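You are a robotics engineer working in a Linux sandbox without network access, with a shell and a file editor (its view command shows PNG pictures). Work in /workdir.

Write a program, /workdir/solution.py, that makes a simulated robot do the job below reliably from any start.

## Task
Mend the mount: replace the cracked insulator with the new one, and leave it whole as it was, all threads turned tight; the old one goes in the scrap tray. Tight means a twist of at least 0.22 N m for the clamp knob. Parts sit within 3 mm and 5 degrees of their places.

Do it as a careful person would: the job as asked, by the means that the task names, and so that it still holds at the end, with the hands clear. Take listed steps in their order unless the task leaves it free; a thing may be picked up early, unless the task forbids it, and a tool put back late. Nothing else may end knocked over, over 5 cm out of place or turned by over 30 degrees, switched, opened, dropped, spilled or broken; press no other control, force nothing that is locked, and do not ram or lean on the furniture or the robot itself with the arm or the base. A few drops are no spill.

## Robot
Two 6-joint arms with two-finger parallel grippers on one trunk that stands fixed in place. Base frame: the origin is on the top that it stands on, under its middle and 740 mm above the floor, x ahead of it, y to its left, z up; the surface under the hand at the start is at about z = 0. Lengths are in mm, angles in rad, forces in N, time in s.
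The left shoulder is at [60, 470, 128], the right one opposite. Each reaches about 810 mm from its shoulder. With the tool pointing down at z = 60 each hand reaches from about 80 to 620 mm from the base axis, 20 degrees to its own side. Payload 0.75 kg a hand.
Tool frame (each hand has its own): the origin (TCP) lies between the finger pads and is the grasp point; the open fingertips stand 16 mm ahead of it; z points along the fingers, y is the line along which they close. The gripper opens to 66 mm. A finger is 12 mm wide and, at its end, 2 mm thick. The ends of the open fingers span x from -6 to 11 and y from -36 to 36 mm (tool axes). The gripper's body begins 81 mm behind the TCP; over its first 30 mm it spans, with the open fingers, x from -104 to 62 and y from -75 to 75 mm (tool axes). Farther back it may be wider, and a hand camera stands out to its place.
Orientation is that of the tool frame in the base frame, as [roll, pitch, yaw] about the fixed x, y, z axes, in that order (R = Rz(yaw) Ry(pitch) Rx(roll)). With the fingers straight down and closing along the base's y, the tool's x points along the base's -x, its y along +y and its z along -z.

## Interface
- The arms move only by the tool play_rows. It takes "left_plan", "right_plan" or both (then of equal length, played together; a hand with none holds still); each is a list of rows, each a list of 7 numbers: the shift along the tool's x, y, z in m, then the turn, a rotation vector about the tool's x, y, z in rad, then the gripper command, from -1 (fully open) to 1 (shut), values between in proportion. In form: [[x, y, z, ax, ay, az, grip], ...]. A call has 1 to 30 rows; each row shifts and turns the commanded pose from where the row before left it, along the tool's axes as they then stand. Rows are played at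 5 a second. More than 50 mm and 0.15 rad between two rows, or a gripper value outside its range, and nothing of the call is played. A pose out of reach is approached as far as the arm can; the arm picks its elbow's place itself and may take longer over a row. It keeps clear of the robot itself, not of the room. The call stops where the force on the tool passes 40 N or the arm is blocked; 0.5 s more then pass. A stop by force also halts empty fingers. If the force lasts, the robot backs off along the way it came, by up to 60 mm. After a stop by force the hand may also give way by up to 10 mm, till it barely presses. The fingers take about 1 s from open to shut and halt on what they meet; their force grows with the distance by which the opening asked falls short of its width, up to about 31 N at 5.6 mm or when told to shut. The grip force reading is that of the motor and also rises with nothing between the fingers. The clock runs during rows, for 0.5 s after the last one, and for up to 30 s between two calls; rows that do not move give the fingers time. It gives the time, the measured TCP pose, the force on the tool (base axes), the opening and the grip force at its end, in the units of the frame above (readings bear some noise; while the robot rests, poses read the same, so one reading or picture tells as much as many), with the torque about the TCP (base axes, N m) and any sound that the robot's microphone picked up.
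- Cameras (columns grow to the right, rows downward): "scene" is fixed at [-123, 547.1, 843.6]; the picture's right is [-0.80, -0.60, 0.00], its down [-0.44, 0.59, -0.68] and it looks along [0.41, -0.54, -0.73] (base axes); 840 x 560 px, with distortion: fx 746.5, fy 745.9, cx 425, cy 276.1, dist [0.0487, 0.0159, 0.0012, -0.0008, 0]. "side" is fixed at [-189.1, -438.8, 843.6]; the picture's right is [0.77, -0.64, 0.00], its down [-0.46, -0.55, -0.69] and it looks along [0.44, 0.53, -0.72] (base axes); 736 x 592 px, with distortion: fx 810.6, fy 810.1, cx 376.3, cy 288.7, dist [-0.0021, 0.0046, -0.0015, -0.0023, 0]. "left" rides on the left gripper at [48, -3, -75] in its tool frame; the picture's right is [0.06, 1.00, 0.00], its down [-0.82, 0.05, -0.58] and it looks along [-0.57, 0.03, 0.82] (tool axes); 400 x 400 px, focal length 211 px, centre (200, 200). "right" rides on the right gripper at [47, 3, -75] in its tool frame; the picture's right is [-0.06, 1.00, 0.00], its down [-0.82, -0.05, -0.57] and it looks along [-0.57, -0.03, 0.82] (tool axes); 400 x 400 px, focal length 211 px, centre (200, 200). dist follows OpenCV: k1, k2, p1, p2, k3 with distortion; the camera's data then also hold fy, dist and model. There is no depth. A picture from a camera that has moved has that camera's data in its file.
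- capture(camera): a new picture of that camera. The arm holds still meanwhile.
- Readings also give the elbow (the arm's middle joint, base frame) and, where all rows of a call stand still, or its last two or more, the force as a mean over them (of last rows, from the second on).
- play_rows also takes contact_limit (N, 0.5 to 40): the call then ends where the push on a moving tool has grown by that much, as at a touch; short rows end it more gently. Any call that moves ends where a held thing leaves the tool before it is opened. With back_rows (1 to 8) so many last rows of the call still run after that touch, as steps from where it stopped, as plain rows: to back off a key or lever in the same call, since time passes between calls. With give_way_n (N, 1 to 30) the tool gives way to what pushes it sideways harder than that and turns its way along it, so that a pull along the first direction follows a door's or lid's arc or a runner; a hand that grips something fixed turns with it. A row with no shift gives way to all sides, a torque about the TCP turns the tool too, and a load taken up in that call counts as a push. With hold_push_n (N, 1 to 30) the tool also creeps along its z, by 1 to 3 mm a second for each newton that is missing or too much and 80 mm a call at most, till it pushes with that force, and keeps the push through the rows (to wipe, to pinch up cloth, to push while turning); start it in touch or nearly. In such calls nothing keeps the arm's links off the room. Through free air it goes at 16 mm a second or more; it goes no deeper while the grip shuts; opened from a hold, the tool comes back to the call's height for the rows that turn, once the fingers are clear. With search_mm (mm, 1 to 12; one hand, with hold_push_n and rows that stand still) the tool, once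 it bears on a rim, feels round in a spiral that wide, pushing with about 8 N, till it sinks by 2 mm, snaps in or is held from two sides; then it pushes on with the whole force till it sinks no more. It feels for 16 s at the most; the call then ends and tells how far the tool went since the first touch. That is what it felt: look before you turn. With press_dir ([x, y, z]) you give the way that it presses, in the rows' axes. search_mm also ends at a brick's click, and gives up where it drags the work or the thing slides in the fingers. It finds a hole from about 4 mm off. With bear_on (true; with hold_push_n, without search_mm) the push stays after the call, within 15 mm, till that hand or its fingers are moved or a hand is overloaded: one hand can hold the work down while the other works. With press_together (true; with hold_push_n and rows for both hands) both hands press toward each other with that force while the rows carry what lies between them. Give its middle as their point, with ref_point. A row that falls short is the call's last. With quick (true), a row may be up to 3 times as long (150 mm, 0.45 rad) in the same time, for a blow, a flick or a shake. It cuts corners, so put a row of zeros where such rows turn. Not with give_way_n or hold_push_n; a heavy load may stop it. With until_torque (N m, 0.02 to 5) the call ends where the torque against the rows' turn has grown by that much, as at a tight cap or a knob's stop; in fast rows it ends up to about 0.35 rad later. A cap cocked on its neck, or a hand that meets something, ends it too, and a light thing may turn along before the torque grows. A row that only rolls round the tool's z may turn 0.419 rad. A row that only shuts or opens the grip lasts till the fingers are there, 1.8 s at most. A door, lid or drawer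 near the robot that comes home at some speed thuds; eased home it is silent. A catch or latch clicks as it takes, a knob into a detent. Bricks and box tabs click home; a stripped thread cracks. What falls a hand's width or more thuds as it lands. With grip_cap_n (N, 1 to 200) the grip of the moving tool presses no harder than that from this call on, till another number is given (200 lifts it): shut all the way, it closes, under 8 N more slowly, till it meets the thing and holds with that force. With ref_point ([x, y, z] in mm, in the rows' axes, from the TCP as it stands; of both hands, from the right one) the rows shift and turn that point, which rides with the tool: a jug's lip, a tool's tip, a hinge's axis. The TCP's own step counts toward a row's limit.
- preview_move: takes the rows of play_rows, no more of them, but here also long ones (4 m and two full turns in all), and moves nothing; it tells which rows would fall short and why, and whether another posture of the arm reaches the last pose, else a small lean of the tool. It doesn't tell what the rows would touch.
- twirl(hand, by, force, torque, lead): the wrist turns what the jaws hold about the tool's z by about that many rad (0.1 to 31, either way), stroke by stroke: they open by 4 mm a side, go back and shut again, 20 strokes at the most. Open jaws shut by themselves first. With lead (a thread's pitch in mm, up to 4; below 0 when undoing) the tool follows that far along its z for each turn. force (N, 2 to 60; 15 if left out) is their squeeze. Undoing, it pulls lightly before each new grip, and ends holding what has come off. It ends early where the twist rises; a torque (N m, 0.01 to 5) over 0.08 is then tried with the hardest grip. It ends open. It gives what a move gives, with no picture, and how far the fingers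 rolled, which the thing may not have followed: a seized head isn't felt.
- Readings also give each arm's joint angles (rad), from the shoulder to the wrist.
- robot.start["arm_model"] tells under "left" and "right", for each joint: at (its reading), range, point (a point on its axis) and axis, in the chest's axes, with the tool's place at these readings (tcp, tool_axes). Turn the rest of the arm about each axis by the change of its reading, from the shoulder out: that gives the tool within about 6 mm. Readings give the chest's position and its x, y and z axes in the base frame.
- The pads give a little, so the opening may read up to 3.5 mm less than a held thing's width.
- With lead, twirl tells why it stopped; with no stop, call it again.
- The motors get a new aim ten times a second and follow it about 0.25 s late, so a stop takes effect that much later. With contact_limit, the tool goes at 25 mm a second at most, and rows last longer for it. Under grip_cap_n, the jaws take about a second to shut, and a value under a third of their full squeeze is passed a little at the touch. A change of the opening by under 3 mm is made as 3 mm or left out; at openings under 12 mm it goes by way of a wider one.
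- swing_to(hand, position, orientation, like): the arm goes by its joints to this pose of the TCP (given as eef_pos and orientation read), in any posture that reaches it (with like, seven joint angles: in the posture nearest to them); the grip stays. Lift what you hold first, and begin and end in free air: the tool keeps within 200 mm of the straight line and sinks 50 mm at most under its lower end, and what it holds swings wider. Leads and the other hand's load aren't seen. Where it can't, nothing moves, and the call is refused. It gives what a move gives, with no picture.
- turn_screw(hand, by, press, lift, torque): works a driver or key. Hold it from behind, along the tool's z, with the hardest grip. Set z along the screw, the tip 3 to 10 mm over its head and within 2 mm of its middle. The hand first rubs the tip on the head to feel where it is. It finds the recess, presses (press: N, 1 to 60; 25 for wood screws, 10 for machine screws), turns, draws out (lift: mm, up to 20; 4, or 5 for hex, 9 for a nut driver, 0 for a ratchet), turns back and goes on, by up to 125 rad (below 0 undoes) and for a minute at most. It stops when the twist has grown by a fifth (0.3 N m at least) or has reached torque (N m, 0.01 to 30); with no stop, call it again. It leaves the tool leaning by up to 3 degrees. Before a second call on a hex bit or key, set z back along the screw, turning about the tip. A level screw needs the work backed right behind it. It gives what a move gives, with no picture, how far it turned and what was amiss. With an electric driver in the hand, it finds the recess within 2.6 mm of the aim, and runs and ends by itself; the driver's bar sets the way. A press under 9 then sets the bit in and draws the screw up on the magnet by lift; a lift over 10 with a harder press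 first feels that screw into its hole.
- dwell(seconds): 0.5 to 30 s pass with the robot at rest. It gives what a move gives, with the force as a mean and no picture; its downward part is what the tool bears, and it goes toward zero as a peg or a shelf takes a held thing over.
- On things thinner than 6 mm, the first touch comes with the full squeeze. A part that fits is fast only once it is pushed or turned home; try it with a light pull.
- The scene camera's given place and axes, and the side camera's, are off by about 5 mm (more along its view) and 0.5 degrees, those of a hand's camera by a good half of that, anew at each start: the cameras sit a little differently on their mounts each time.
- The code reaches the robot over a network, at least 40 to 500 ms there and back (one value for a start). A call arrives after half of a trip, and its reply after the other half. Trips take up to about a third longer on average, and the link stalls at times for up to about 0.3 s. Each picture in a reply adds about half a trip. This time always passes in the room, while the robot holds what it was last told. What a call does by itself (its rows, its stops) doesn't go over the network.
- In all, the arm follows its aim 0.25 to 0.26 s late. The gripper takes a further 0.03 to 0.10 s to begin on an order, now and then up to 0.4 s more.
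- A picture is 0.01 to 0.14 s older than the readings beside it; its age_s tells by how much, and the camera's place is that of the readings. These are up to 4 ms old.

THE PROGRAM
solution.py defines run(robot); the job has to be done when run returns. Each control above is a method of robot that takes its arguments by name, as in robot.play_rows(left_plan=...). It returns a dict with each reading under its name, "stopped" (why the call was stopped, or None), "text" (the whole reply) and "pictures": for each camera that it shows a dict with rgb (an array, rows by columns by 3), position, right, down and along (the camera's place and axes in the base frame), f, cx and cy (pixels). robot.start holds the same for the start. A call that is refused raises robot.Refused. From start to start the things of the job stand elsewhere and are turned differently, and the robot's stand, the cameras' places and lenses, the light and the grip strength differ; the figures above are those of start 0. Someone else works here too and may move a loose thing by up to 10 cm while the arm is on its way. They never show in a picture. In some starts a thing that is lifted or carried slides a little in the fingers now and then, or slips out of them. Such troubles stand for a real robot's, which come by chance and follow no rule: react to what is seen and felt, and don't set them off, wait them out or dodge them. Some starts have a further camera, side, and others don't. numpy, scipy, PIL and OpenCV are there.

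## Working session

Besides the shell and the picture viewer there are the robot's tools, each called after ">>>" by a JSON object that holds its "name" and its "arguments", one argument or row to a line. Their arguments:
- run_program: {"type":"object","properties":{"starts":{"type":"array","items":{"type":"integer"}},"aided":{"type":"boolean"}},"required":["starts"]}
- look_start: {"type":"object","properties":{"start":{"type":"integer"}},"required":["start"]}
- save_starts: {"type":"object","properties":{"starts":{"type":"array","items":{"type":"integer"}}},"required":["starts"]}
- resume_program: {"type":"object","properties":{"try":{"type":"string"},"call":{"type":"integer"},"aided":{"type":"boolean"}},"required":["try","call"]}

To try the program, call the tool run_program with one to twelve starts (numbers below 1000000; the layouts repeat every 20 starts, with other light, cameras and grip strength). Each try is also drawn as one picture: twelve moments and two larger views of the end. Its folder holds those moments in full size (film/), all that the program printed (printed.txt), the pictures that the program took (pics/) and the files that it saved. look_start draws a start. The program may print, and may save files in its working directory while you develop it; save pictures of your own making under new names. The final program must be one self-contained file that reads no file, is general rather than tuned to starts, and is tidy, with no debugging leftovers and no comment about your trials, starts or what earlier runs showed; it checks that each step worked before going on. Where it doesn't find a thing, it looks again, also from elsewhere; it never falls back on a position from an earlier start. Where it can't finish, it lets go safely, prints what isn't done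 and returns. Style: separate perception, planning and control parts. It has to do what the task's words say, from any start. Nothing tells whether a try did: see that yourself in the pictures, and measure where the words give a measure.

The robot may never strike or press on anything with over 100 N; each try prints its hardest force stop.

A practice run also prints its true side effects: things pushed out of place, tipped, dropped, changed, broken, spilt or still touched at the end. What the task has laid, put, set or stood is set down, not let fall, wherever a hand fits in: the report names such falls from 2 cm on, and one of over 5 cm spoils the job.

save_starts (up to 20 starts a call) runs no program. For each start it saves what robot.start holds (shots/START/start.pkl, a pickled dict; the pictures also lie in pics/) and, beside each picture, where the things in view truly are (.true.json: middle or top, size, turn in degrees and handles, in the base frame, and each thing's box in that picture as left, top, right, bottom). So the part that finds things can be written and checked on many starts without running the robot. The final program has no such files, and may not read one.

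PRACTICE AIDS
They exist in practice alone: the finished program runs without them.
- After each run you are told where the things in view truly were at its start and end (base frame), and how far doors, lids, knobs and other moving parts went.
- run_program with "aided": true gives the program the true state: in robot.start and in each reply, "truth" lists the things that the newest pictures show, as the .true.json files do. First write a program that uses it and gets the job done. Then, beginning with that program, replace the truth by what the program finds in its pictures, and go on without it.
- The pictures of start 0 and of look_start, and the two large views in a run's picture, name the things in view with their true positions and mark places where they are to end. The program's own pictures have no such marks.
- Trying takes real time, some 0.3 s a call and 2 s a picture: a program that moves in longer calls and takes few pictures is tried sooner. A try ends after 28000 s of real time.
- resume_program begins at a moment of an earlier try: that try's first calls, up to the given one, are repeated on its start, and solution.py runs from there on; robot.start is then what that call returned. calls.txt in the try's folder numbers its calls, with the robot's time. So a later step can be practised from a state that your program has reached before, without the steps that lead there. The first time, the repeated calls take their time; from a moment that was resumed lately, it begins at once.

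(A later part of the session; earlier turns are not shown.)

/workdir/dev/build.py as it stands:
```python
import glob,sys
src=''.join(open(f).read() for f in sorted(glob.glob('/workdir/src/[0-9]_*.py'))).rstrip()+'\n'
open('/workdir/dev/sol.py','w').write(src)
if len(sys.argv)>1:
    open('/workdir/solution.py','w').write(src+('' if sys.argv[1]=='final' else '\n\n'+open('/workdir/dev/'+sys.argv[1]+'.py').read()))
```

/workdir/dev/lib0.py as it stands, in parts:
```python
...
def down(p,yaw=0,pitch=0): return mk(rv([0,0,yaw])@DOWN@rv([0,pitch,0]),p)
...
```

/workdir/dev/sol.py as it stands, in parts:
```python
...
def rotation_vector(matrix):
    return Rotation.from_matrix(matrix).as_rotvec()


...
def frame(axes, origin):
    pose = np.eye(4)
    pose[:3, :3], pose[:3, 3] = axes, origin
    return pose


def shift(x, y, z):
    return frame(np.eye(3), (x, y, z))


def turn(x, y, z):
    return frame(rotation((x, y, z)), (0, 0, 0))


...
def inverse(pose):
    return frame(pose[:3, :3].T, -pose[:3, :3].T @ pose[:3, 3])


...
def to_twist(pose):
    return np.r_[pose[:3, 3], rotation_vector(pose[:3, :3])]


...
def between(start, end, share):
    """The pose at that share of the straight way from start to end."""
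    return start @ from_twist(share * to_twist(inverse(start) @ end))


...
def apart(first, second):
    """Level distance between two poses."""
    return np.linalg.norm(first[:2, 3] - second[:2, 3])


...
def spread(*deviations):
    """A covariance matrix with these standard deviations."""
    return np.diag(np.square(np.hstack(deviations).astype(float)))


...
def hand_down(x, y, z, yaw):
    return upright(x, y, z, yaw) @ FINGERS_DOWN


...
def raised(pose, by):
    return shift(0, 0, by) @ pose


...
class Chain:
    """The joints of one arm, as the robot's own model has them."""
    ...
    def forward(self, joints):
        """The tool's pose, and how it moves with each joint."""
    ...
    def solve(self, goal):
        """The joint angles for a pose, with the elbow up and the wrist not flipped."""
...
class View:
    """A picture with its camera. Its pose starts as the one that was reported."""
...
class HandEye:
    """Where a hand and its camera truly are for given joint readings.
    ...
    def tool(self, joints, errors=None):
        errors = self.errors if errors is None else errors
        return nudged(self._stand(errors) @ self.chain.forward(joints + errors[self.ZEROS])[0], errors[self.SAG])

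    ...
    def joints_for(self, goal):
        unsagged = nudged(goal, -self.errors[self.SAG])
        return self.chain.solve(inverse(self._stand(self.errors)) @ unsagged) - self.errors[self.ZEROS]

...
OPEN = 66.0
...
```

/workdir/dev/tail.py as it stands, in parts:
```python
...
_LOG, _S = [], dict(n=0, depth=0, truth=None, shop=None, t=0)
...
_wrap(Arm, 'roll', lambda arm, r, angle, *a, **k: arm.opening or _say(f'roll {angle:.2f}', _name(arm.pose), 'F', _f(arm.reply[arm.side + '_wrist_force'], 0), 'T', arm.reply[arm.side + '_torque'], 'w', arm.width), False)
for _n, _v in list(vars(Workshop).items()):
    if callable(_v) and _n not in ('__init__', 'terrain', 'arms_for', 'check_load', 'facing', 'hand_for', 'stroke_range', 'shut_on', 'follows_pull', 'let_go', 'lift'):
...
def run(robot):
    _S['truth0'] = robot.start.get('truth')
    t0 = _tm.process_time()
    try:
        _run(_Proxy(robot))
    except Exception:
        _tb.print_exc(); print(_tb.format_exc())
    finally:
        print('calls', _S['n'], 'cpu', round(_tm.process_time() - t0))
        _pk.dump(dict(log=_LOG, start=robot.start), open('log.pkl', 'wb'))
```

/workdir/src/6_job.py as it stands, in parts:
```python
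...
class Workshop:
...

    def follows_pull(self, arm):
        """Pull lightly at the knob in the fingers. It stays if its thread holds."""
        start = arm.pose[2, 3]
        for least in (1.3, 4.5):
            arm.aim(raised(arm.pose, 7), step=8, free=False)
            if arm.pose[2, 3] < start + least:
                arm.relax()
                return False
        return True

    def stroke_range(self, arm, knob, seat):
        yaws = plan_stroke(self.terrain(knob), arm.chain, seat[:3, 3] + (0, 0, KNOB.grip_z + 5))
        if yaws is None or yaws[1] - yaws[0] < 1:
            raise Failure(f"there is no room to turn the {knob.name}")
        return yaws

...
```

```bash
cd /workdir && grep -v -E 'travel|withdraw' runs/013_start6/printed.txt | sed 's/   */ /g' | cut -c1-220 | head -120
```

```text
[ 0] survey <6>
[ 1] fingers True 0.7 0.5 -0.2 -0.02 0.07 -0.31
[ 1] look left (320.2 151.5 255.6 yaw -0 lean 0.8) NO 
[ 3] fingers True -0.2 -2.6 0.6 0.08 -0.01 -0.15
[ 3] look right (334.1 -119.0 254.4 yaw 0 lean 0.9) NO 
[ 6] mount (274.6 -6.1 0.0 yaw 0 lean 0.0)
[ 8] look right (187.5 -160.0 248.6 yaw 60 lean 2.3) mount 0.38/42 d -16.9 44.3 14.1 | 3.7 -0.4 5.7
[ 10] look right (167.2 -89.1 245.8 yaw 0 lean 0.4) mount 1.00/112 d 0.0 -1.4 1.2 | -0.4 0.5 -0.0
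[ 12] look right (170.0 -159.9 252.7 yaw 0 lean 0.4) mount 1.00/110 d -0.3 -0.4 -0.6 | -0.2 0.2 -0.0
[ 12] relief 79
[ 15] look left (194.2 151.5 247.5 yaw -62 lean 2.8) mount 0.90/101 d -9.6 -8.5 0.0 | -0.7 0.8 -3.4
[ 17] look left (169.0 90.8 249.8 yaw -0 lean 0.5) mount 1.00/114 d -0.3 0.6 -0.2 | 0.0 0.3 0.1
[ 19] look left (166.9 157.1 249.2 yaw -0 lean 0.6) mount 1.00/110 d 0.6 0.4 0.3 | -0.1 0.1 0.0
[ 19] relief 126
[ 19] spot new insulator True (243.4 186.2 0.2 yaw -0 lean 0.0) TRUE 243.6 185.7 foot 0.0 tilt 0
[ 19] spot scrap tray True (331.0 -242.1 -1.3 yaw 142 lean 0.1) TRUE 327.8 -233.8 foot 0.0 tilt 0
[np.float64(0.8240470687504585), np.float64(0.10422864887150603)]
[ 19] take_off clamp knob
[ 19] unscrew right clamp knob
[ 24] look right (278.5 -61.9 139.9 yaw -93 lean 0.5) mount 0.99/114 d -2.4 -0.4 -0.4 | -0.1 -0.1 0.2
[ 29] roll 5.40 (272.9 -61.0 102.3 yaw -144 lean 0.5) F 0 -1 9 T [0.43, -0.03, -0.12] w 35.7
[ 30] press (272.9 -61.0 109.3 yaw -144 lean 0.5) e 0.0 -0.2 -6.7 | -0.1 0.1 -0.0 F -1 -4 -22 w 35.7
[ 36] roll 5.40 (274.3 -60.4 106.4 yaw -144 lean 0.3) F -3 -4 5 T [0.41, -0.07, -0.07] w 35.0
[ 37] press (274.3 -60.4 113.4 yaw -144 lean 0.3) e 0.1 -0.2 -6.9 | -0.1 0.2 0.4 F -2 -4 -20 w 35.0
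[ 45] roll 5.40 (273.4 -60.7 107.9 yaw -144 lean 0.2) F 2 5 12 T [0.21, -0.04, -0.04] w 35.3
[ 46] press (273.4 -60.7 114.9 yaw -144 lean 0.2) e -0.2 -0.5 -6.5 | -0.2 0.2 0.5 F -2 -2 -19 w 35.3
[ 52] roll 5.40 (273.3 -60.7 109.4 yaw -144 lean 0.1) F -3 -6 4 T [0.46, -0.06, -0.06] w 36.0
[ 53] press (273.3 -60.7 116.4 yaw -144 lean 0.1) e 0.2 -0.1 -7.0 | -0.3 0.3 0.3 F -4 -8 -21 w 36.0
[ 59] roll 5.40 (273.6 -60.6 108.1 yaw -144 lean 0.3) F -3 -6 3 T [0.38, -0.08, -0.06] w 35.7
[ 60] press (273.6 -60.6 115.1 yaw -144 lean 0.3) e 0.2 -0.2 -6.9 | -0.2 0.2 0.3 F -2 -4 -21 w 35.7
[ 66] roll 5.40 (273.9 -60.4 110.5 yaw -144 lean 0.1) F -3 -4 4 T [0.33, -0.09, -0.02] w 35.0
[ 67] press (273.9 -60.4 117.5 yaw -144 lean 0.1) e -0.8 -1.5 -2.7 | -0.7 0.5 0.2 F -2 -4 -6 w 35.0
[ 68] press (273.1 -61.9 121.8 yaw -143 lean 0.9) e -0.8 -1.4 -3.3 | -0.6 0.3 -0.1 F -2 -4 -6 w 35.0
[ 70] look right (273.8 -65.6 126.9 yaw -144 lean 2.4) mount 1.00/55 d -1.4 0.2 -0.3 | 0.1 0.1 0.0
 clamp knob 0.77/36 d -0.1 -0.0 -0.2 | -0.1 0.1 -0.0 grasp -0.1 -0.1 20.9 at (273.3 -66.3 106.1 yaw 0 lean 2.5) TRUE 272.9 -65.1 foot 105.0 tilt 3
[ 70] park right
[ 73] look right (229.7 -164.2 93.0 yaw 90 lean 0.6) mount 0.99/83 d -1.3 0.1 0.9 | 0.2 0.1 0.1
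 clamp knob 0.76/37 d -0.2 -0.2 -0.1 | -0.5 0.8 -0.0 grasp -0.4 -0.0 21.0 at (230.0 -163.9 71.9 yaw -127 lean 1.3) TRUE 229.5 -165.4 foot 72.0 tilt 1
[ 73] set_down right (230.0 -164.0 0.0 yaw -126 lean 0.0)
[ 75] press (230.0 -163.9 18.5 yaw 90 lean 1.2) e 1.3 0.1 1.7 | -0.2 -0.0 0.1 F -0 2 11 w 35.0
[ 79] look right (232.2 -170.6 63.3 yaw 90 lean 2.2) mount 1.00/144 d -0.1 2.3 -0.2 | -0.1 0.3 0.0
[ 79] confirm True clamp knob 0.87/54 d 4.2 3.3 1.2 | 0.0 0.0 0.0 (232.1 -170.2 0.5 yaw -126 lean 0.3) TRUE 232.5 -168.4 foot 0.0 tilt 0
[ 79] take_off clamp knob
[ 79] unscrew left clamp knob
[ 84] look left (277.9 45.2 142.5 yaw 143 lean 0.9) mount 0.94/65 d -2.8 2.2 -2.1 | -0.2 -0.9 -0.3
[ 87] roll 5.40 (276.2 50.7 105.0 yaw 91 lean 0.5) F 3 -2 8 T [-0.14, 0.11, -0.06] w 35.3
[ 88] press (276.2 50.7 112.0 yaw 91 lean 0.5) e -0.0 0.5 -6.2 | 0.2 0.2 0.0 F -2 4 -25 w 35.3
[ 94] roll 5.40 (276.2 50.9 106.8 yaw 91 lean 0.3) F -0 4 3 T [-0.13, -0.18, -0.09] w 35.0
[ 95] press (276.2 50.9 113.8 yaw 91 lean 0.3) e 0.0 -0.1 -6.7 | 0.6 0.2 0.2 F -3 5 -24 w 35.0
[101] roll 5.40 (276.1 49.4 107.4 yaw 91 lean 0.3) F 3 -4 8 T [0.29, 0.23, -0.07] w 35.0
[102] press (276.1 49.4 114.4 yaw 91 lean 0.3) e -0.0 -0.3 -6.9 | 0.0 0.2 0.2 F -1 2 -20 w 35.0
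[109] roll 5.40 (275.6 51.6 107.7 yaw 91 lean 0.8) F -0 5 2 T [-0.03, 0.23, -0.09] w 35.7
[110] press (275.6 51.6 114.7 yaw 91 lean 0.8) e 0.1 0.1 -6.8 | 0.6 0.1 0.6 F -1 7 -21 w 35.7
[117] roll 5.40 (275.7 50.8 109.1 yaw 92 lean 0.5) F 3 -1 8 T [-0.11, 0.11, -0.08] w 35.3
[118] press (275.7 50.8 116.1 yaw 92 lean 0.5) e 0.2 0.9 -6.3 | 0.5 0.3 -0.3 F -2 6 -20 w 35.0
[124] roll 5.40 (275.5 49.3 110.5 yaw 91 lean 0.1) F 7 -9 -1 T [0.15, 0.03, 0.0] w 35.0
[125] press (275.5 49.3 117.5 yaw 91 lean 0.1) e -0.5 1.9 -5.0 | 0.5 0.3 0.0 F 0 -0 -5 w 35.0
[126] press (275.0 51.2 119.5 yaw 91 lean 0.6) e -1.2 1.4 -5.0 | 0.5 0.3 0.1 F -1 0 -5 w 35.0
[133] reach (274.3 48.9 111.7 yaw 142 lean 0.0) n=4 e 0.0 0.0 -0.6 | 0.1 0.3 0.1 F -1 1 2 w 51.8
[134] RAISED Setback the fingers missed the clamp knob
Traceback (most recent call last):
 File "solution.py", line 1634, in run
 _run(_Proxy(robot))
 ~~~~^^^^^^^^^^^^^^^
 File "solution.py", line 1501, in run
 shop.take_off(part)
 ~~~~~~~~~~~~~^^^^^^
 File "solution.py", line 1558, in new
 r = old(self, *a, **k)
 File "solution.py", line 1459, in take_off
 self.unscrew(arm, thing)
 ~~~~~~~~~~~~^^^^^^^^^^^^
 File "solution.py", line 1558, in new
 r = old(self, *a, **k)
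 File "solution.py", line 1409, in unscrew
 self.shut_on(arm, knob)
 ~~~~~~~~~~~~^^^^^^^^^^^
 File "solution.py", line 1252, in shut_on
 raise Setback(f"the fingers missed the {thing.name}")
<run_path>.Setback: the fingers missed the clamp knob
Traceback (most recent call last):
 File "solution.py", line 1634, in run
 _run(_Proxy(robot))
 ~~~~^^^^^^^^^^^^^^^
 File "solution.py", line 1501, in run
 shop.take_off(part)
 ~~~~~~~~~~~~~^^^^^^
 File "solution.py", line 1558, in new
 r = old(self, *a, **k)
 File "solution.py", line 1459, in take_off
 self.unscrew(arm, thing)
 ~~~~~~~~~~~~^^^^^^^^^^^^
 File "solution.py", line 1558, in new
 r = old(self, *a, **k)
 File "solution.py", line 1409, in unscrew
 self.shut_on(arm, knob)
 ~~~~~~~~~~~~^^^^^^^^^^^
 File "solution.py", line 1252, in shut_on
 raise Setback(f"the fingers missed the {thing.name}")
<run_path>.Setback: the fingers missed the clamp knob

calls 134 cpu 17
```

```bash
cd /workdir && cat > src/5_control.py <<'EOF'
# =============================================================================
# Control
# =============================================================================

class Setback(Exception):
    """A step went wrong and may be tried again."""


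class Failure(Exception):
    """The job cannot go on."""


class Lag:
    """How far each soft joint rests from its command: a sag, and a friction against the way it last went.

    A small Kalman filter for each joint learns the sag, and by what factor the friction is off.
    """

    FRICTION = np.array([2.5, 4, 6, 3, 4, 3.5]) * 1e-3
    FRICTION_PER_MM = np.array([0, 3, 0, 0, 0, 0]) * 1e-5   # it grows as the arm reaches out
    NOISE = 0.0025

    def __init__(self, chain):
        self.chain = chain
        self.state = np.tile((0.0, 1.0), (6, 1))
        self.covariance = np.tile(spread(0.01, 0.3), (6, 1, 1))

    def _terms(self, joints, way):
        reach = np.linalg.norm(self.chain.forward(joints)[0][:2, 3] - self.chain.shoulder[:2])
        return np.c_[np.ones(6), way * (self.FRICTION + reach * self.FRICTION_PER_MM)]

    def command_for(self, joints, way=0):
        """The commanded pose at which the joints stop at these angles, each coming the way of its sign."""
        return self.chain.forward(joints + (self._terms(joints, way) * self.state).sum(1))[0]

    def moved(self, distance):
        self.covariance += spread(min(0.015, 0.001 + 5e-5 * distance), 0.01)

    def learn(self, joints, lag, change):
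        """Take in the lag after a move through free air that changed the joints by so much."""
        slid = abs(change) > 0.003
        beyond_sag = lag - self.state[:, 0]
        terms = self._terms(joints, np.sign(np.where(slid, change, beyond_sag)))
        telling = slid | (abs(beyond_sag) > abs(terms[:, 1] * self.state[:, 1]))
        link = np.einsum("jab,jb->ja", self.covariance, terms)
        gain = link * (telling / ((link * terms).sum(1) + self.NOISE ** 2))[:, None]
        self.state += gain * (lag - (terms * self.state).sum(1))[:, None]
        self.state[:, 1] = np.clip(self.state[:, 1], 0.3, 2.5)
        self.covariance -= gain[:, :, None] * link[:, None, :]


class Arm:
    """One arm. Its commands make up for the lag of its joints."""

    RUN_UP = np.array([14, 48, 33, 18, 33, 20]) * 1e-3   # enough to get each joint sliding

    def __init__(self, robot, side):
        self.robot, self.side = robot, side
        start = robot.start
        self.chain = Chain(start["arm_model"][side], np.array(start["chest position"]))
        self.lag = Lag(self.chain)
        measured = self._read(start)
        self.hand_eye = HandEye(self.chain, inverse(measured) @ View(start["pictures"][side]).pose)
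        # At rest, the shoulder hangs a little below a command that has the fingers straight down.
        droop = self.chain.forward(self.joints)[1][3:, 1] @ np.cross(measured[:3, 2], (0, 0, -1))
        self.command = self.chain.forward(self.joints + (0, droop, 0, 0, 0, 0))[0]
        self.home = hand_down(self.chain.shoulder[0] + 215, self.chain.shoulder[1], 305, 0)
        self.opening = OPEN
        self.load, self.grasp = None, None

    @property
    def pose(self):
        return self.hand_eye.tool(self.joints)

    def _read(self, reply):
        self.reply = reply
        self.width = reply[self.side + "_width"]
        self.force, self.torque = (np.array(reply[self.side + name]) for name in ("_wrist_force", "_torque"))
        axes = Rotation.from_euler("xyz", reply[self.side + "_orientation"]).as_matrix()
        pose = frame(axes, reply[self.side + "_eef_pos"])
        self.joints = self.chain.solve(pose)
        return pose

    def _play(self, poses, **limits):
        """Send the command through these poses, a row each. Gives why it was stopped, if it was."""
        joints_before, stopped = self.joints, None
        for first in range(0, len(poses), 30):
            rows = []
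            for pose in poses[first:first + 30]:
                step = to_twist(inverse(self.command) @ pose) / (1000, 1000, 1000, 1, 1, 1)
                rows.append([*step.tolist(), float(1 - 2 * self.opening / OPEN)])
                self.command = pose
            reply = self.robot.play_rows(**{self.side + "_plan": rows}, **limits)
            measured, stopped = self._read(reply), reply["stopped"]
            if "commanded pose is now the measured" in reply["text"]:
                self.command = measured
            elif "out of reach" in reply["text"]:
                self.command, stopped = self.lag.command_for(self.joints), stopped or "out of reach"
            if stopped:
                break
        distance = abs(self.joints - joints_before) @ (400, 400, 300, 150, 150, 30)
        self.hand_eye.moved(distance)
        self.lag.moved(distance)
        if self.load:
            self.load.pose = self.pose @ self.grasp
        return stopped

    def _follow(self, path, free=True, way=None, **limits):
        """Take the joints through these angles. Free is false where the hand may meet something."""
        before = self.joints
        ways = np.clip(np.diff([before, *path], axis=0) * len(path) / 0.002, -1, 1)
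        poses = [self.lag.command_for(joints, own if way is None else way) for joints, own in zip(path, ways)]
        stopped = self._play(self._bridged(poses) + poses[-1:] * (1 if free else 2), **limits)
        if free and not stopped:
            change = ways[-1] * abs(self.joints - before) if way is None else way
            self.lag.learn(self.joints, self.chain.solve(self.command) - self.joints, change)
        return stopped

    def _bridged(self, poses):
        """The poses, with more between any two that are too far apart for one row."""
        result = []
        for start, end in zip([self.command, *poses], poses):
            way = to_twist(inverse(start) @ end)
            count = 1 + int(max(np.linalg.norm(way[:3]) / 45, np.linalg.norm(way[3:]) / 0.145))
            result += [between(start, end, (row + 1) / count) for row in range(count)]
        return result

    def aim(self, goal, step=20.0, free=True, **limits):
        """One straight move."""
        start = self.pose
        way = to_twist(inverse(start) @ goal)
        count = 1 + int(max(np.linalg.norm(way[:3]) / step, np.linalg.norm(way[3:]) / 0.12))
        path = [self.hand_eye.joints_for(between(start, goal, (row + 1) / count)) for row in range(count)]
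        return self._follow(path, free, **limits)

    def swing(self, goal):
        """One move through free air, with all joints turning evenly."""
        end = self.hand_eye.joints_for(goal)
        coarse = [self.chain.forward(joints)[0] for joints in np.linspace(self.joints, end, 21)]
        steps = np.array([to_twist(inverse(a) @ b) for a, b in zip(coarse, coarse[1:])])
        count = 1 + int(20 * max(np.linalg.norm(steps[:, :3], axis=1).max() / 25,
                                 np.linalg.norm(steps[:, 3:], axis=1).max() / 0.13))
        return self._follow(np.linspace(self.joints, end, count + 1)[1:])

    def _settle(self, goal):
        """Back off upward and come in again, for joints that stick make no small steps."""
        joints = self.hand_eye.joints_for(goal)
        way = np.sign(self.hand_eye.joints_for(raised(goal, -10)) - joints)
        sideways = self.chain.forward(joints)[1][:3]
        way[[0, 3, 5]] = 1, -np.sign(sideways[:, 0] @ sideways[:, 3]), 1
        shares = (0.6, 1, 1, 0.8, 0.6, 0.4, 0.2, 0)
        return self._follow([joints - share * way * self.RUN_UP for share in shares], way=way)

    def is_at(self, goal, level, height):
        pose = self.pose
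        angle = np.linalg.norm(rotation_vector(goal[:3, :3] @ pose[:3, :3].T))
        return apart(pose, goal) < level and abs(pose[2, 3] - goal[2, 3]) < height and angle < 0.015 * level

    def reach(self, goal, level=0.6, height=1.5, step=20.0):
        """Go straight to a pose in free air, and correct till the hand is within these distances of it."""
        for attempt in range(6):
            if self.is_at(goal, level, height):
                break
            finely = level < 2 and (attempt > 0 or self.is_at(goal, 4, 4))
            stopped = self._settle(goal) if finely else self.aim(goal, step)
            if stopped:
                raise Setback(f"the {self.side} hand was stopped: {stopped}")

    def relax(self):
        """Stop pushing or pulling."""
        self._play(self._bridged([self.lag.command_for(self.joints)] * 2))

    def set_opening(self, opening):
        self.opening = opening
        self._play([self.command] * 4)

    def roll(self, angle, step=0.4, lead=0.0, **limits):
        """Turn the hand about its fingers' line, anticlockwise as seen from above; it rises by lead a turn."""
        count = 1 + int(abs(angle) / step)
        angles = np.linspace(0, angle, count + 1)[1:]
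        return self._play([self.command @ shift(0, 0, -lead * a / (2 * np.pi)) @ turn(0, 0, -a) for a in angles],
                          **limits)

    def holds(self, shape):
        return abs(self.width - shape.size[0]) < 4.5
EOF
python - <<'EOF'
import re
p='/workdir/src/6_job.py'; s=open(p).read()
old=s[s.index('    def follows_pull'):s.index('    def stroke_range')]
new='''    def follows_pull(self, arm):
        """Pull lightly at the knob in the fingers. It stays if its thread holds."""
        start = arm.pose
        for pull in (6, 11, 16):
            arm.aim(raised(start, pull), step=8, free=False)
            rise = arm.pose[2, 3] - start[2, 3]
            if rise > 4:
                return True
            if rise < 2 and arm.force[2] < -13:
                break
        arm.relax()
        return False

'''
s=s.replace(old,new); open(p,'w').write(s)
p='/workdir/dev/tail.py'; s=open(p).read()
s=s.replace("for _n, _v in list(vars(Workshop)", '''_l0 = Lag.learn


def _learn(self, joints, lag, change):
    pred = (self._terms(joints, np.sign(change)) * self.state).sum(1)
    _l0(self, joints, lag, change)
    _LOG[-1]['lag'] = dict(joints=joints, lag=lag, change=change, pred=pred, state=self.state.copy())


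Lag.learn = _learn
for _n, _v in list(vars(Workshop)''')
s=s.replace("_tb.print_exc(); print(_tb.format_exc())","print(_tb.format_exc()[-900:])")
open(p,'w').write(s)
EOF
python dev/build.py tail && python -c "import solution"
cat > dev/tr.sh <<'EOF'
#!/bin/bash
# usage: tr.sh run [from] [to]
grep -v -E '\] *(travel|withdraw)' /workdir/runs/$1*/printed.txt | sed 's/   */ /g' | awk -v a=${2:-0} -v b=${3:-99999} '{ if (match($0,/^\[ *[0-9]+\]/)) { n=substr($0,2,RLENGTH-2)+0 } if (n>=a && n<=b) print }' | cut -c1-230
EOF
chmod +x dev/tr.sh
```

```text
(no output)
```

>>> {"name": "run_program", "arguments": {
  "starts": [6],
  "aided": true
}}

```text
start 6: the program ran to its end; ended at 873 s after 448 calls; force stops 0; side effects: none; picture: runs/014_start6/film.png
truly, at the start (base frame, mm): insulator middle [250.0, 192.0, 23.0], turned -78.0 degrees; insulator middle [280.0, -55.0, 38.0], turned -90.0 degrees; copper feed bar middle [280.0, 0.0, 64.0], turned -90.0 degrees; electrode holder middle [280.0, 0.0, 79.0], turned -90.0 degrees; clamp knob middle [280.0, 55.0, 94.0], turned -90.0 degrees; clamp knob middle [280.0, -55.0, 94.0], turned -90.0 degrees; cracked insulator middle [280.0, 55.0, 38.0], turned -90.0 degrees; scrap tray top [332.0, -228.0, 4.0], turned -128.0 degrees; scrap tray middle [332.0, -228.0, 18.0], turned -128.0 degrees; leaflet middle [582.0, -28.0, 133.0], turned -99.0 degrees
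truly, at the end (base frame, mm): insulator middle [280.0, 55.0, 38.0], turned -92.0 degrees; insulator middle [280.0, -55.0, 38.0], turned -90.0 degrees; copper feed bar middle [279.0, -1.0, 64.0], turned -90.0 degrees; electrode holder middle [279.0, 0.0, 79.0], turned -90.0 degrees; clamp knob middle [280.0, 55.0, 94.0], turned -50.0 degrees; clamp knob middle [280.0, -55.0, 94.0], turned -24.0 degrees; cracked insulator middle [332.0, -229.0, 27.0], turned 45.0 degrees; scrap tray top [332.0, -228.0, 4.0], turned -128.0 degrees; scrap tray middle [332.0, -228.0, 18.0], turned -128.0 degrees
 2 -3 4 w 35.0
[404]     look left (273.7 48.5 115.4 yaw 92 lean 0.2)  mount 1.00/87 d -0.0 0.5 -0.1 | -0.2 -0.0 -0.0
             clamp knob 0.89/42 d 0.1 0.0 0.0 | 0.1 0.0 0.0 grasp -0.0 0.2 21.7 at (273.5 48.6 93.7 yaw -28 lean 0.1) TRUE 273.3 47.9 foot 93.0 tilt 1
[405]     reach (274.5 48.8 116.2 yaw 92 lean 0.2) n=1 e -0.3 -0.3 -0.4 | -0.0 0.0 0.1 F 2 -3 4 w 35.0
[406]     look left (273.7 49.0 115.9 yaw 92 lean 0.2)  mount 1.00/86 d 0.1 0.2 0.1 | -0.1 -0.0 0.0
             clamp knob 0.87/40 d -0.0 0.1 -0.1 | 0.1 0.0 0.0 grasp -0.1 0.2 21.7 at (273.5 49.2 94.1 yaw -28 lean 0.3) TRUE 273.3 47.9 foot 94.0 tilt 1
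[409]     reach (274.4 48.8 116.2 yaw 92 lean 0.2) n=3 e -0.1 0.3 -0.5 | 0.0 -0.0 -0.2 F 1 -1 4 w 35.0
[410]     look left (273.8 49.7 115.6 yaw 91 lean 0.1)  mount 1.00/85 d 0.1 0.1 -0.3 | -0.1 -0.0 0.0
             clamp knob 0.87/41 d -0.0 -0.0 0.0 | 0.1 0.0 0.0 grasp -0.1 0.2 21.7 at (273.6 49.9 93.9 yaw -29 lean 0.2) TRUE 273.3 48.9 foot 94.0 tilt 1
[411]     reach (274.5 48.8 116.2 yaw 92 lean 0.2) n=1 e -0.5 0.3 -0.5 | -0.1 0.1 0.1 F 2 -3 4 w 35.0
[412]     look left (273.3 49.6 115.8 yaw 92 lean 0.1)  mount 1.00/86 d -0.2 -0.0 0.1 | -0.1 -0.0 0.0
             clamp knob 0.89/42 d -0.0 0.1 -0.0 | 0.0 -0.0 0.0 grasp -0.2 0.2 21.8 at (273.0 49.8 94.0 yaw -28 lean 0.2) TRUE 272.3 48.9 foot 94.0 tilt 0
[413]   press (274.5 48.7 109.3 yaw 92 lean 0.2) e 1.2 0.3 3.6 | -0.3 -0.1 0.0 F 1 -2 8 w 35.0
[414]   roll -5.40 (275.0 48.7 109.4 yaw 143 lean 0.5) F -2 2 6 T [-0.26, 0.01, 0.03] w 34.6
[415]   press (275.0 48.7 115.4 yaw 143 lean 0.5) e -0.4 -0.1 -4.9 | 0.5 0.3 -0.0 F -4 9 -26 w 35.0
[421]   roll -5.40 (274.5 49.1 109.9 yaw 143 lean 0.3) F 1 0 -0 T [-0.37, 0.03, 0.1] w 35.0
[426]   roll -5.40 (274.5 49.4 109.5 yaw 143 lean 0.2) F -3 5 -2 T [-0.5, 0.04, 0.08] w 35.7
[432]   roll -5.40 (274.8 49.5 106.8 yaw 143 lean 0.2) F -1 2 1 T [-0.21, -0.03, 0.1] w 36.0
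[438]   roll -5.40 (275.0 49.5 106.7 yaw 143 lean 0.3) F 3 -2 3 T [-0.35, 0.14, 0.09] w 35.3
[443]   !! stopped in row 30 (left hand): the torque grew by the amount asked; the commanded pose is now the measured one | None | ["left joints allow a turn about the tool's z of: [1.396, -4.538]", 'stopped in row 30 (left hand): the torque grew by the amount asked; the commanded pose is now the measured one']
[443]   roll -5.40 (274.8 49.3 103.3 yaw -154 lean 0.4) F 3 -3 5 T [0.18, 0.16, -0.44] w 35.0
[447] withdraw
[447]   travel left (274.8 470.0 305.0 yaw -0 lean 0.0) 15 15
calls 448 cpu 34
```

View /workdir/runs/014_start6/film.png

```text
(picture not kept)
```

```bash
cd /workdir && dev/tr.sh 014 19 260 | grep -v -E 'roll 5.40' | cut -c1-190
```

```text
[ 19] look left (167.8 158.3 249.9 yaw -0 lean 0.7) mount 1.00/109 d 0.2 0.2 0.5 | -0.1 0.1 0.0
[ 19] relief 138
[ 19] spot new insulator True (243.3 186.1 -0.6 yaw -0 lean 0.3) TRUE 243.6 185.7 foot 0.0 tilt 0
[ 19] spot scrap tray True (330.2 -240.2 -0.4 yaw 141 lean 0.2) TRUE 327.8 -233.8 foot 0.0 tilt 0
[np.float64(0.7955394315011116), np.float64(0.08206805769683033)]
[ 19] take_off clamp knob
[ 19] unscrew right clamp knob
[ 24] look right (279.0 -61.5 143.7 yaw -92 lean 0.3) mount 1.00/119 d -2.4 -0.3 -0.5 | -0.1 -0.0 0.1
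[ 29] press (273.4 -60.3 109.4 yaw -144 lean 0.2) e 0.2 -0.2 -5.8 | -0.0 -0.0 0.1 F -3 -6 -26 w 35.7
[ 37] press (273.8 -60.1 111.4 yaw -144 lean 0.2) e 0.2 -0.2 -5.9 | -0.4 0.2 0.4 F 0 2 -20 w 35.0
[ 44] press (273.1 -60.7 111.3 yaw -144 lean 0.4) e 0.1 -0.3 -4.7 | -0.2 0.2 0.5 F -3 -8 -26 w 35.0
[ 53] press (272.7 -61.1 114.0 yaw -144 lean 0.1) e 0.2 -0.1 -5.8 | -0.3 0.2 0.4 F -4 -6 -28 w 35.7
[ 60] press (273.0 -60.7 115.4 yaw -144 lean 0.2) e 0.3 -0.1 -6.0 | -0.2 0.0 0.2 F -2 -6 -30 w 36.0
[ 67] press (273.1 -60.5 116.2 yaw -144 lean 0.3) e 0.0 -0.6 1.8 | -0.2 0.2 -0.2 F 2 4 -2 w 35.3
[ 69] look right (275.2 -62.0 132.0 yaw -144 lean 0.7) mount 1.00/60 d -1.0 0.1 -0.2 | 0.0 0.0 0.1
 clamp knob 0.80/37 d 0.1 0.1 -0.5 | -0.4 0.4 -0.0 grasp 0.1 -0.1 21.0 at (275.1 -62.1 111.0 yaw -0 lean 1.2) TRUE 274.9 -61.1 foot 111.0 tilt 1
[ 69] park right
[ 72] look right (217.3 -164.9 90.7 yaw 60 lean 0.7) NO mount 0.78/21 d -1.0 0.5 -1.7 | -0.2 -0.2 0.1
 clamp knob 0.83/39 d -0.1 -0.1 -0.1 | -0.1 0.1 -0.0 grasp -0.1 -0.1 21.1 at (217.3 -165.1 69.6 yaw -156 lean 0.1) TRUE 217.4 -166.4 foot 70.0 tilt 1
[ 72] set_down right (218.0 -164.0 0.0 yaw -156 lean 0.0)
[ 74] press (218.1 -163.8 18.6 yaw 60 lean 0.8) e -0.3 -0.4 2.0 | 0.1 0.1 -0.1 F 1 4 14 w 35.3
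[ 78] look right (217.2 -169.8 69.0 yaw 60 lean 0.7) mount 0.96/148 d -0.3 3.6 -0.8 | 0.2 0.3 0.1
[ 78] confirm True clamp knob 0.88/53 d 2.7 4.4 1.3 | -0.0 0.0 -0.0 (216.7 -169.6 0.7 yaw -156 lean 0.2) TRUE 217.4 -167.4 foot 0.0 tilt 0
[ 78] take_off clamp knob
[ 78] unscrew left clamp knob
[ 83] look left (277.3 46.5 141.4 yaw 142 lean 1.3) mount 0.94/60 d -2.7 1.7 -1.6 | -0.2 -0.8 -0.2
[ 88] press (276.0 50.0 108.3 yaw 91 lean 0.4) e -0.1 0.2 -5.6 | -0.1 0.2 0.1 F 0 2 -23 w 35.3
[ 95] press (276.1 51.2 109.7 yaw 91 lean 0.3) e -0.3 0.2 -3.5 | 0.4 0.3 0.4 F -4 6 -26 w 34.6
[ 96] press (276.1 51.2 114.7 yaw 91 lean 0.3) e -0.3 0.2 -8.3 | 0.5 0.4 0.3 F -3 6 -31 w 34.6
[ 97] press (276.1 51.2 119.7 yaw 91 lean 0.3) e -0.3 0.3 -12.8 | 1.1 0.8 0.3 F -4 7 -35 w 35.0
[105] press (275.7 51.8 113.0 yaw 91 lean 0.7) e -0.1 0.2 -5.1 | 0.2 -0.0 0.3 F -3 6 -28 w 35.7
[112] press (275.8 51.7 112.0 yaw 91 lean 0.9) e -0.0 0.3 -4.8 | 0.2 0.0 0.1 F -3 5 -23 w 35.7
[119] press (275.5 50.1 115.0 yaw 91 lean 0.6) e 0.1 0.2 -5.1 | 0.3 -0.0 0.2 F -2 5 -21 w 35.0
[126] press (275.4 49.1 115.6 yaw 91 lean 0.4) e -0.1 0.2 0.4 | -0.1 -0.1 0.4 F -1 1 -6 w 35.0
[128] look left (273.9 48.7 131.8 yaw 92 lean 0.6) mount 1.00/85 d 0.3 1.3 0.1 | -0.4 0.1 -0.1
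 clamp knob 0.82/37 d -0.3 1.5 -0.5 | -0.4 -0.1 -0.0 grasp -1.4 0.4 20.4 at (273.6 50.2 111.4 yaw 1 lean 0.3) TRUE 273.3 49.9 foot 110.0 tilt 1
[128] park left
[132] look left (375.0 53.1 88.3 yaw 180 lean 0.8) mount 1.00/25 d -0.8 -1.2 0.9 | -0.3 0.1 0.2
 clamp knob 0.82/31 d 0.2 0.3 -0.6 | -0.0 -0.0 -0.0 grasp -1.7 0.2 21.0 at (373.1 53.1 67.3 yaw 89 lean 0.4) TRUE 373.3 53.4 foot 67.0 tilt 1
[132] set_down left (374.0 52.0 0.0 yaw 89 lean 0.0)
[134] press (375.9 52.2 18.5 yaw -180 lean 0.7) e 1.2 -0.4 2.0 | 0.1 -0.2 0.1 F 5 -6 12 w 35.0
[138] look left (380.1 53.6 67.9 yaw -180 lean 0.7) mount 0.94/102 d -2.5 0.1 -1.1 | 0.1 -0.5 -0.1
[138] confirm True clamp knob 0.91/53 d 0.4 -1.5 0.7 | -0.0 -0.0 -0.0 (377.2 52.3 0.4 yaw 89 lean 0.5) TRUE 374.3 52.4 foot 0.0 tilt 0
[138] take_off holder
[138] pick left holder
[141] look left (271.7 -5.2 138.2 yaw -90 lean 0.3) mount 1.00/171 d 2.0 -0.9 -0.3 | -0.0 0.1 -0.0
[144] look left (273.8 -7.3 88.7 yaw -90 lean 0.2) mount 0.99/180 d 0.6 -0.7 -0.4 | 0.1 0.2 0.0
[150] look left (274.1 -7.2 125.0 yaw -89 lean 0.3) mount 0.95/35 d -0.1 0.7 0.1 | -0.0 0.0 0.0
 holder 0.98/182 d 0.1 1.4 0.8 | -0.4 0.2 0.1 grasp 1.2 0.1 18.0 at (274.1 -5.9 107.0 yaw 1 lean 0.4) TRUE 273.6 -6.1 foot 106.0 tilt 0
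[150] park left
[153] look left (155.4 135.7 87.8 yaw -90 lean 0.7) mount 1.00/45 d 2.8 -0.6 1.0 | 0.1 -0.2 0.2
 holder 0.93/189 d 0.1 -0.5 -0.8 | -0.0 0.1 -0.1 grasp 0.7 0.2 18.8 at (155.6 136.6 68.9 yaw -0 lean 0.5) TRUE 155.8 136.3 foot 69.0 tilt 1
[153] set_down left (158.0 136.0 0.0 yaw -0 lean 0.0)
[155] press (157.7 135.1 16.3 yaw -90 lean 0.6) e -1.0 -0.7 1.7 | -0.1 0.3 -0.4 F -0 -1 4 w 41.6
[159] look left (153.6 136.4 68.2 yaw -90 lean 0.8) mount 0.99/70 d 1.1 -0.1 -0.4 | 0.1 -0.0 0.1
[159] confirm True holder 1.00/132 d -2.2 -0.2 0.5 | -0.8 0.0 0.0 (154.4 136.5 -0.1 yaw -0 lean 0.7) TRUE 155.9 135.3 foot 0.0 tilt 0
[159] take_off feed bar
[159] pick left feed bar
[163] look left (273.0 -6.8 136.7 yaw -89 lean 0.3) mount 0.99/194 d -1.4 -0.5 -0.4 | -0.2 0.3 -0.1
[166] look left (273.4 -6.9 80.5 yaw -90 lean 0.3) mount 0.96/201 d 0.1 -0.4 -0.4 | -0.1 -0.0 -0.0
[171] look left (274.7 -6.9 122.2 yaw -89 lean 0.4) mount 0.99/111 d 0.0 0.2 0.5 | -0.1 0.0 -0.1
 feed bar 0.98/202 d 0.0 1.2 0.7 | 0.1 0.3 -0.0 grasp 1.4 0.0 17.5 at (274.7 -5.4 104.7 yaw 0 lean 0.6) TRUE 274.6 -6.1 foot 103.0 tilt 1
[171] park left
[174] look left (338.6 181.7 89.2 yaw -60 lean 0.4) NO mount 1.00/21 d 3.0 -2.3 0.9 | -0.2 -0.1 0.2
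 feed bar 1.00/211 d -0.0 -0.1 -0.1 | 0.0 -0.1 0.0 grasp 1.3 0.0 17.5 at (338.1 182.8 71.7 yaw 30 lean 0.2) TRUE 335.6 183.2 foot 70.0 tilt 0
[174] set_down left (338.0 184.0 0.0 yaw 30 lean 0.0)
[176] press (338.5 182.8 15.0 yaw -60 lean 0.3) e -0.1 -0.2 3.2 | -0.3 -0.2 0.0 F 2 -0 13 w 29.7
[180] look left (338.7 181.3 55.8 yaw -60 lean 0.7) NO mount 1.00/22 d 2.5 -1.7 1.7 | -0.1 -0.0 0.2
[180] confirm True feed bar 1.00/187 d -0.6 -0.1 0.3 | 0.1 -0.0 0.0 (337.7 183.2 1.1 yaw 30 lean 0.3) TRUE 335.6 183.2 foot 0.0 tilt 0
[180] scrap cracked insulator scrap tray
[180] fetch cracked insulator [330.2 -240.2 17.1]
[180] pick left cracked insulator
[182] look left (274.5 49.0 135.0 yaw -90 lean 0.1) mount 0.96/249 d 0.1 -0.7 0.2 | -0.2 0.2 -0.0
[185] look left (273.5 47.3 60.3 yaw -90 lean 0.1) mount 0.95/287 d 0.0 -0.3 0.1 | -0.1 -0.1 0.0
[191] look left (273.6 48.7 146.2 yaw -90 lean 0.4) mount 0.96/177 d 0.3 0.2 0.1 | -0.0 0.1 -0.0
 cracked insulator 0.78/101 d -0.1 1.2 0.8 | -0.1 -0.4 -0.0 grasp 1.0 -0.1 40.8 at (273.6 49.9 105.4 yaw 0 lean 0.4) TRUE 274.3 49.9 foot 105.0 tilt 0
[191] park left for_both=True
[195] look left (170.8 3.8 110.0 yaw -0 lean 0.4) mount 1.00/77 d -0.3 1.7 -0.5 | 0.2 0.2 0.0
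 cracked insulator 0.79/114 d -0.1 -0.1 0.0 | -0.5 0.4 0.0 grasp 0.9 -0.2 40.8 at (169.8 3.3 69.3 yaw 90 lean 0.9) TRUE 169.5 3.3 foot 69.0 tilt 0
[195] set_down left (170.0 4.0 0.0 yaw 90 lean 0.0)
[197] press (171.6 4.1 38.2 yaw -0 lean 0.9) e -0.2 0.2 2.6 | -0.1 -0.1 0.1 F 1 -3 12 w 40.2
[201] look left (168.2 3.4 91.6 yaw 0 lean 0.8) mount 0.94/179 d 2.1 0.7 -0.7 | 0.1 0.4 -0.0
[201] confirm True cracked insulator 0.91/84 d -0.8 2.0 0.3 | -0.9 -0.0 0.0 (167.6 4.1 0.6 yaw 90 lean 0.9) TRUE 168.5 4.3 foot 0.0 tilt 0
[201] pick right cracked insulator
[207] look right (163.2 5.1 90.5 yaw 0 lean 1.3) mount 0.91/172 d 2.0 0.5 -0.4 | 0.2 0.2 0.0
[207] confirm True cracked insulator 0.83/94 d 0.3 1.0 1.7 | 0.2 -0.3 -0.0 (166.5 4.4 2.3 yaw 90 lean 0.8) TRUE 168.5 4.3 foot 0.0 tilt 0
[210] look right (166.9 4.5 45.8 yaw -0 lean 0.9) mount 0.94/158 d -0.6 0.7 0.6 | -0.0 0.0 0.1
[210] confirm True cracked insulator 0.83/140 d 0.2 0.1 -0.7 | 0.0 -0.2 0.0 (166.4 4.6 1.6 yaw 90 lean 0.9) TRUE 168.5 4.3 foot 0.0 tilt 0
[214] reach (165.9 4.2 44.6 yaw 0 lean 0.9) n=4 e 0.4 0.7 -0.6 | -0.0 0.1 -0.1 F 1 2 4 w 66.1
[217] look right (166.2 4.6 64.5 yaw -0 lean 0.7) mount 0.99/69 d -0.1 0.3 0.1 | 0.0 0.1 0.0
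 cracked insulator 0.82/109 d 0.2 0.1 0.3 | -0.1 -0.2 0.0 grasp -0.1 0.2 40.6 at (166.8 4.6 23.8 yaw 90 lean 0.6) TRUE 168.5 5.3 foot 22.0 tilt 1
[221] look right (330.2 -242.1 154.3 yaw 45 lean 0.3) mount 1.00/37 d 0.1 -0.5 -1.3 | -0.1 -0.2 0.1
 cracked insulator 0.94/134 d -0.1 -0.1 0.0 | 0.0 0.3 -0.0 grasp -0.2 0.1 40.6 at (330.2 -242.0 113.7 yaw 135 lean 0.4) TRUE 331.8 -241.8 foot 113.0 tilt 1
[221] confirm True scrap tray 0.98/83 d 6.4 -1.5 1.3 | 0.1 0.0 1.2 (326.1 -235.0 0.9 yaw 142 lean 0.2) TRUE 327.8 -233.8 foot 0.0 tilt 0
[221] set_down right (326.1 -235.0 4.0 yaw 135 lean 0.0)
[223] press (325.9 -235.3 42.1 yaw 45 lean 0.1) e -0.5 0.9 3.0 | 0.1 -0.2 0.1 F 0 -0 13 w 40.2
[227] look right (324.2 -234.8 94.6 yaw 45 lean 0.9) NO mount 1.00/9 d 0.1 0.4 0.5 | 0.0 0.0 -0.0
[227] confirm True cracked insulator 0.86/97 d -0.5 0.3 0.2 | -0.1 -0.4 -0.0 (325.8 -234.6 4.6 yaw 135 lean 0.5) TRUE 327.8 -234.8 foot 4.0 tilt 0
[227] put_on new insulator (274.3 48.9 15.0 yaw 0 lean 0.0)
[227] fetch new insulator [274.3 48.9 15.0]
[227] pick left new insulator
[231] look left (240.7 186.6 89.1 yaw -75 lean 0.8) mount 0.96/214 d 0.7 -2.7 0.7 | -0.0 0.1 0.0
[231] confirm True new insulator 1.00/104 d -0.0 1.9 0.9 | -0.0 -0.0 -0.0 (243.3 187.9 0.3 yaw -0 lean 0.4) TRUE 243.6 185.7 foot 0.0 tilt 0
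[234] look left (243.0 187.2 45.3 yaw -75 lean 0.2) mount 0.98/214 d 0.6 -0.3 -0.4 | 0.0 -0.1 0.0
[234] confirm True new insulator 0.92/151 d -0.1 0.7 0.3 | -0.0 0.1 0.0 (243.2 188.6 0.5 yaw -0 lean 0.3) TRUE 243.6 185.7 foot 0.0 tilt 0
[239] look left (241.7 186.8 67.3 yaw -75 lean 0.3) mount 0.94/182 d 0.2 -0.2 0.2 | -0.0 -0.0 0.0
 new insulator 0.86/118 d 0.1 0.0 0.3 | -0.1 -0.2 -0.0 grasp 0.5 0.1 42.8 at (241.8 187.5 24.6 yaw -0 lean 0.4) TRUE 241.6 184.7 foot 24.0 tilt 0
[243] look left (274.4 47.1 163.3 yaw -90 lean 0.5) mount 0.97/176 d -0.7 0.4 0.1 | -0.1 -0.0 -0.1
 new insulator 0.91/118 d 0.0 -0.2 -0.5 | 0.6 -0.2 -0.0 grasp 0.3 0.0 43.3 at (274.6 47.7 120.0 yaw -15 lean 1.0) TRUE 275.3 47.9 foot 120.0 tilt 0
[243] line_up left (274.3 48.9 15.0 yaw 0 lean 0.0) -1.57 5
[244] reach (274.6 48.8 138.8 yaw -90 lean 0.6) n=1 e 0.1 0.2 -0.1 | -0.1 0.0 -0.0 F 2 -3 3 w 39.9
[245] look left (274.1 48.2 139.1 yaw -90 lean 0.7) mount 0.96/181 d 0.1 0.1 -0.4 | -0.0 0.0 0.0
 new insulator 0.92/120 d 0.0 0.1 0.0 | 0.1 -0.1 0.0 grasp 0.3 0.1 43.3 at (273.8 48.2 95.9 yaw -15 lean 0.2) TRUE 274.3 48.9 foot 95.0 tilt 1
[247] reach (274.7 48.8 138.8 yaw -90 lean 0.8) n=2 e 0.2 0.2 1.0 | 0.1 -0.4 0.3 F 1 0 2 w 39.9
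[248] look left (274.2 48.3 139.7 yaw -90 lean 0.5) mount 0.96/180 d -0.2 0.1 -0.2 | -0.0 0.0 0.0
 new insulator 0.92/121 d 0.0 -0.0 -0.0 | 0.0 0.0 -0.0 grasp 0.3 0.1 43.3 at (274.1 48.4 96.4 yaw -14 lean 0.4) TRUE 274.3 48.9 foot 96.0 tilt 1
[249] press (274.7 48.9 127.8 yaw -90 lean 0.8) e 0.3 -0.4 0.3 | 0.0 0.1 0.4 F -0 -1 3 w 39.9
[250] look left (274.0 47.8 128.0 yaw -90 lean 0.9) mount 0.97/182 d -0.0 0.1 0.1 | -0.1 0.0 0.0
 new insulator 0.92/125 d 0.0 0.0 0.2 | -0.1 -0.2 0.0 grasp 0.4 0.2 43.1 at (273.6 47.9 84.8 yaw -14 lean 0.1) TRUE 274.3 47.9 foot 84.0 tilt 1
[251] press (274.8 48.7 56.1 yaw -90 lean 0.9) e 0.4 -0.1 3.3 | -0.1 0.1 0.2 F 1 -2 12 w 39.9
[254] put_on feed bar (274.6 -6.1 60.0 yaw 0 lean 0.0)
[254] fetch feed bar [274.6 -6.1 60.0]
[254] pick left feed bar
[257] look left (336.4 183.0 55.1 yaw -60 lean 0.4) NO mount 1.00/22 d 1.1 -1.3 1.5 | -0.1 0.0 0.1
[257] confirm True feed bar 1.00/186 d -0.9 0.9 -0.0 | -0.1 -0.0 -0.1 (336.4 183.5 1.1 yaw 30 lean 0.4) TRUE 335.6 183.2 foot 0.0 tilt 0
[260] look left (335.1 182.8 22.2 yaw -60 lean 0.3) NO mount 1.00/16 d 0.6 -1.1 1.6 | -0.1 0.0 0.1
[260] confirm True feed bar 1.00/230 d -0.1 0.2 -0.1 | 0.1 -0.1 0.0 (336.2 183.7 1.0 yaw 30 lean 0.3) TRUE 335.6 183.2 foot 0.0 tilt 0
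```

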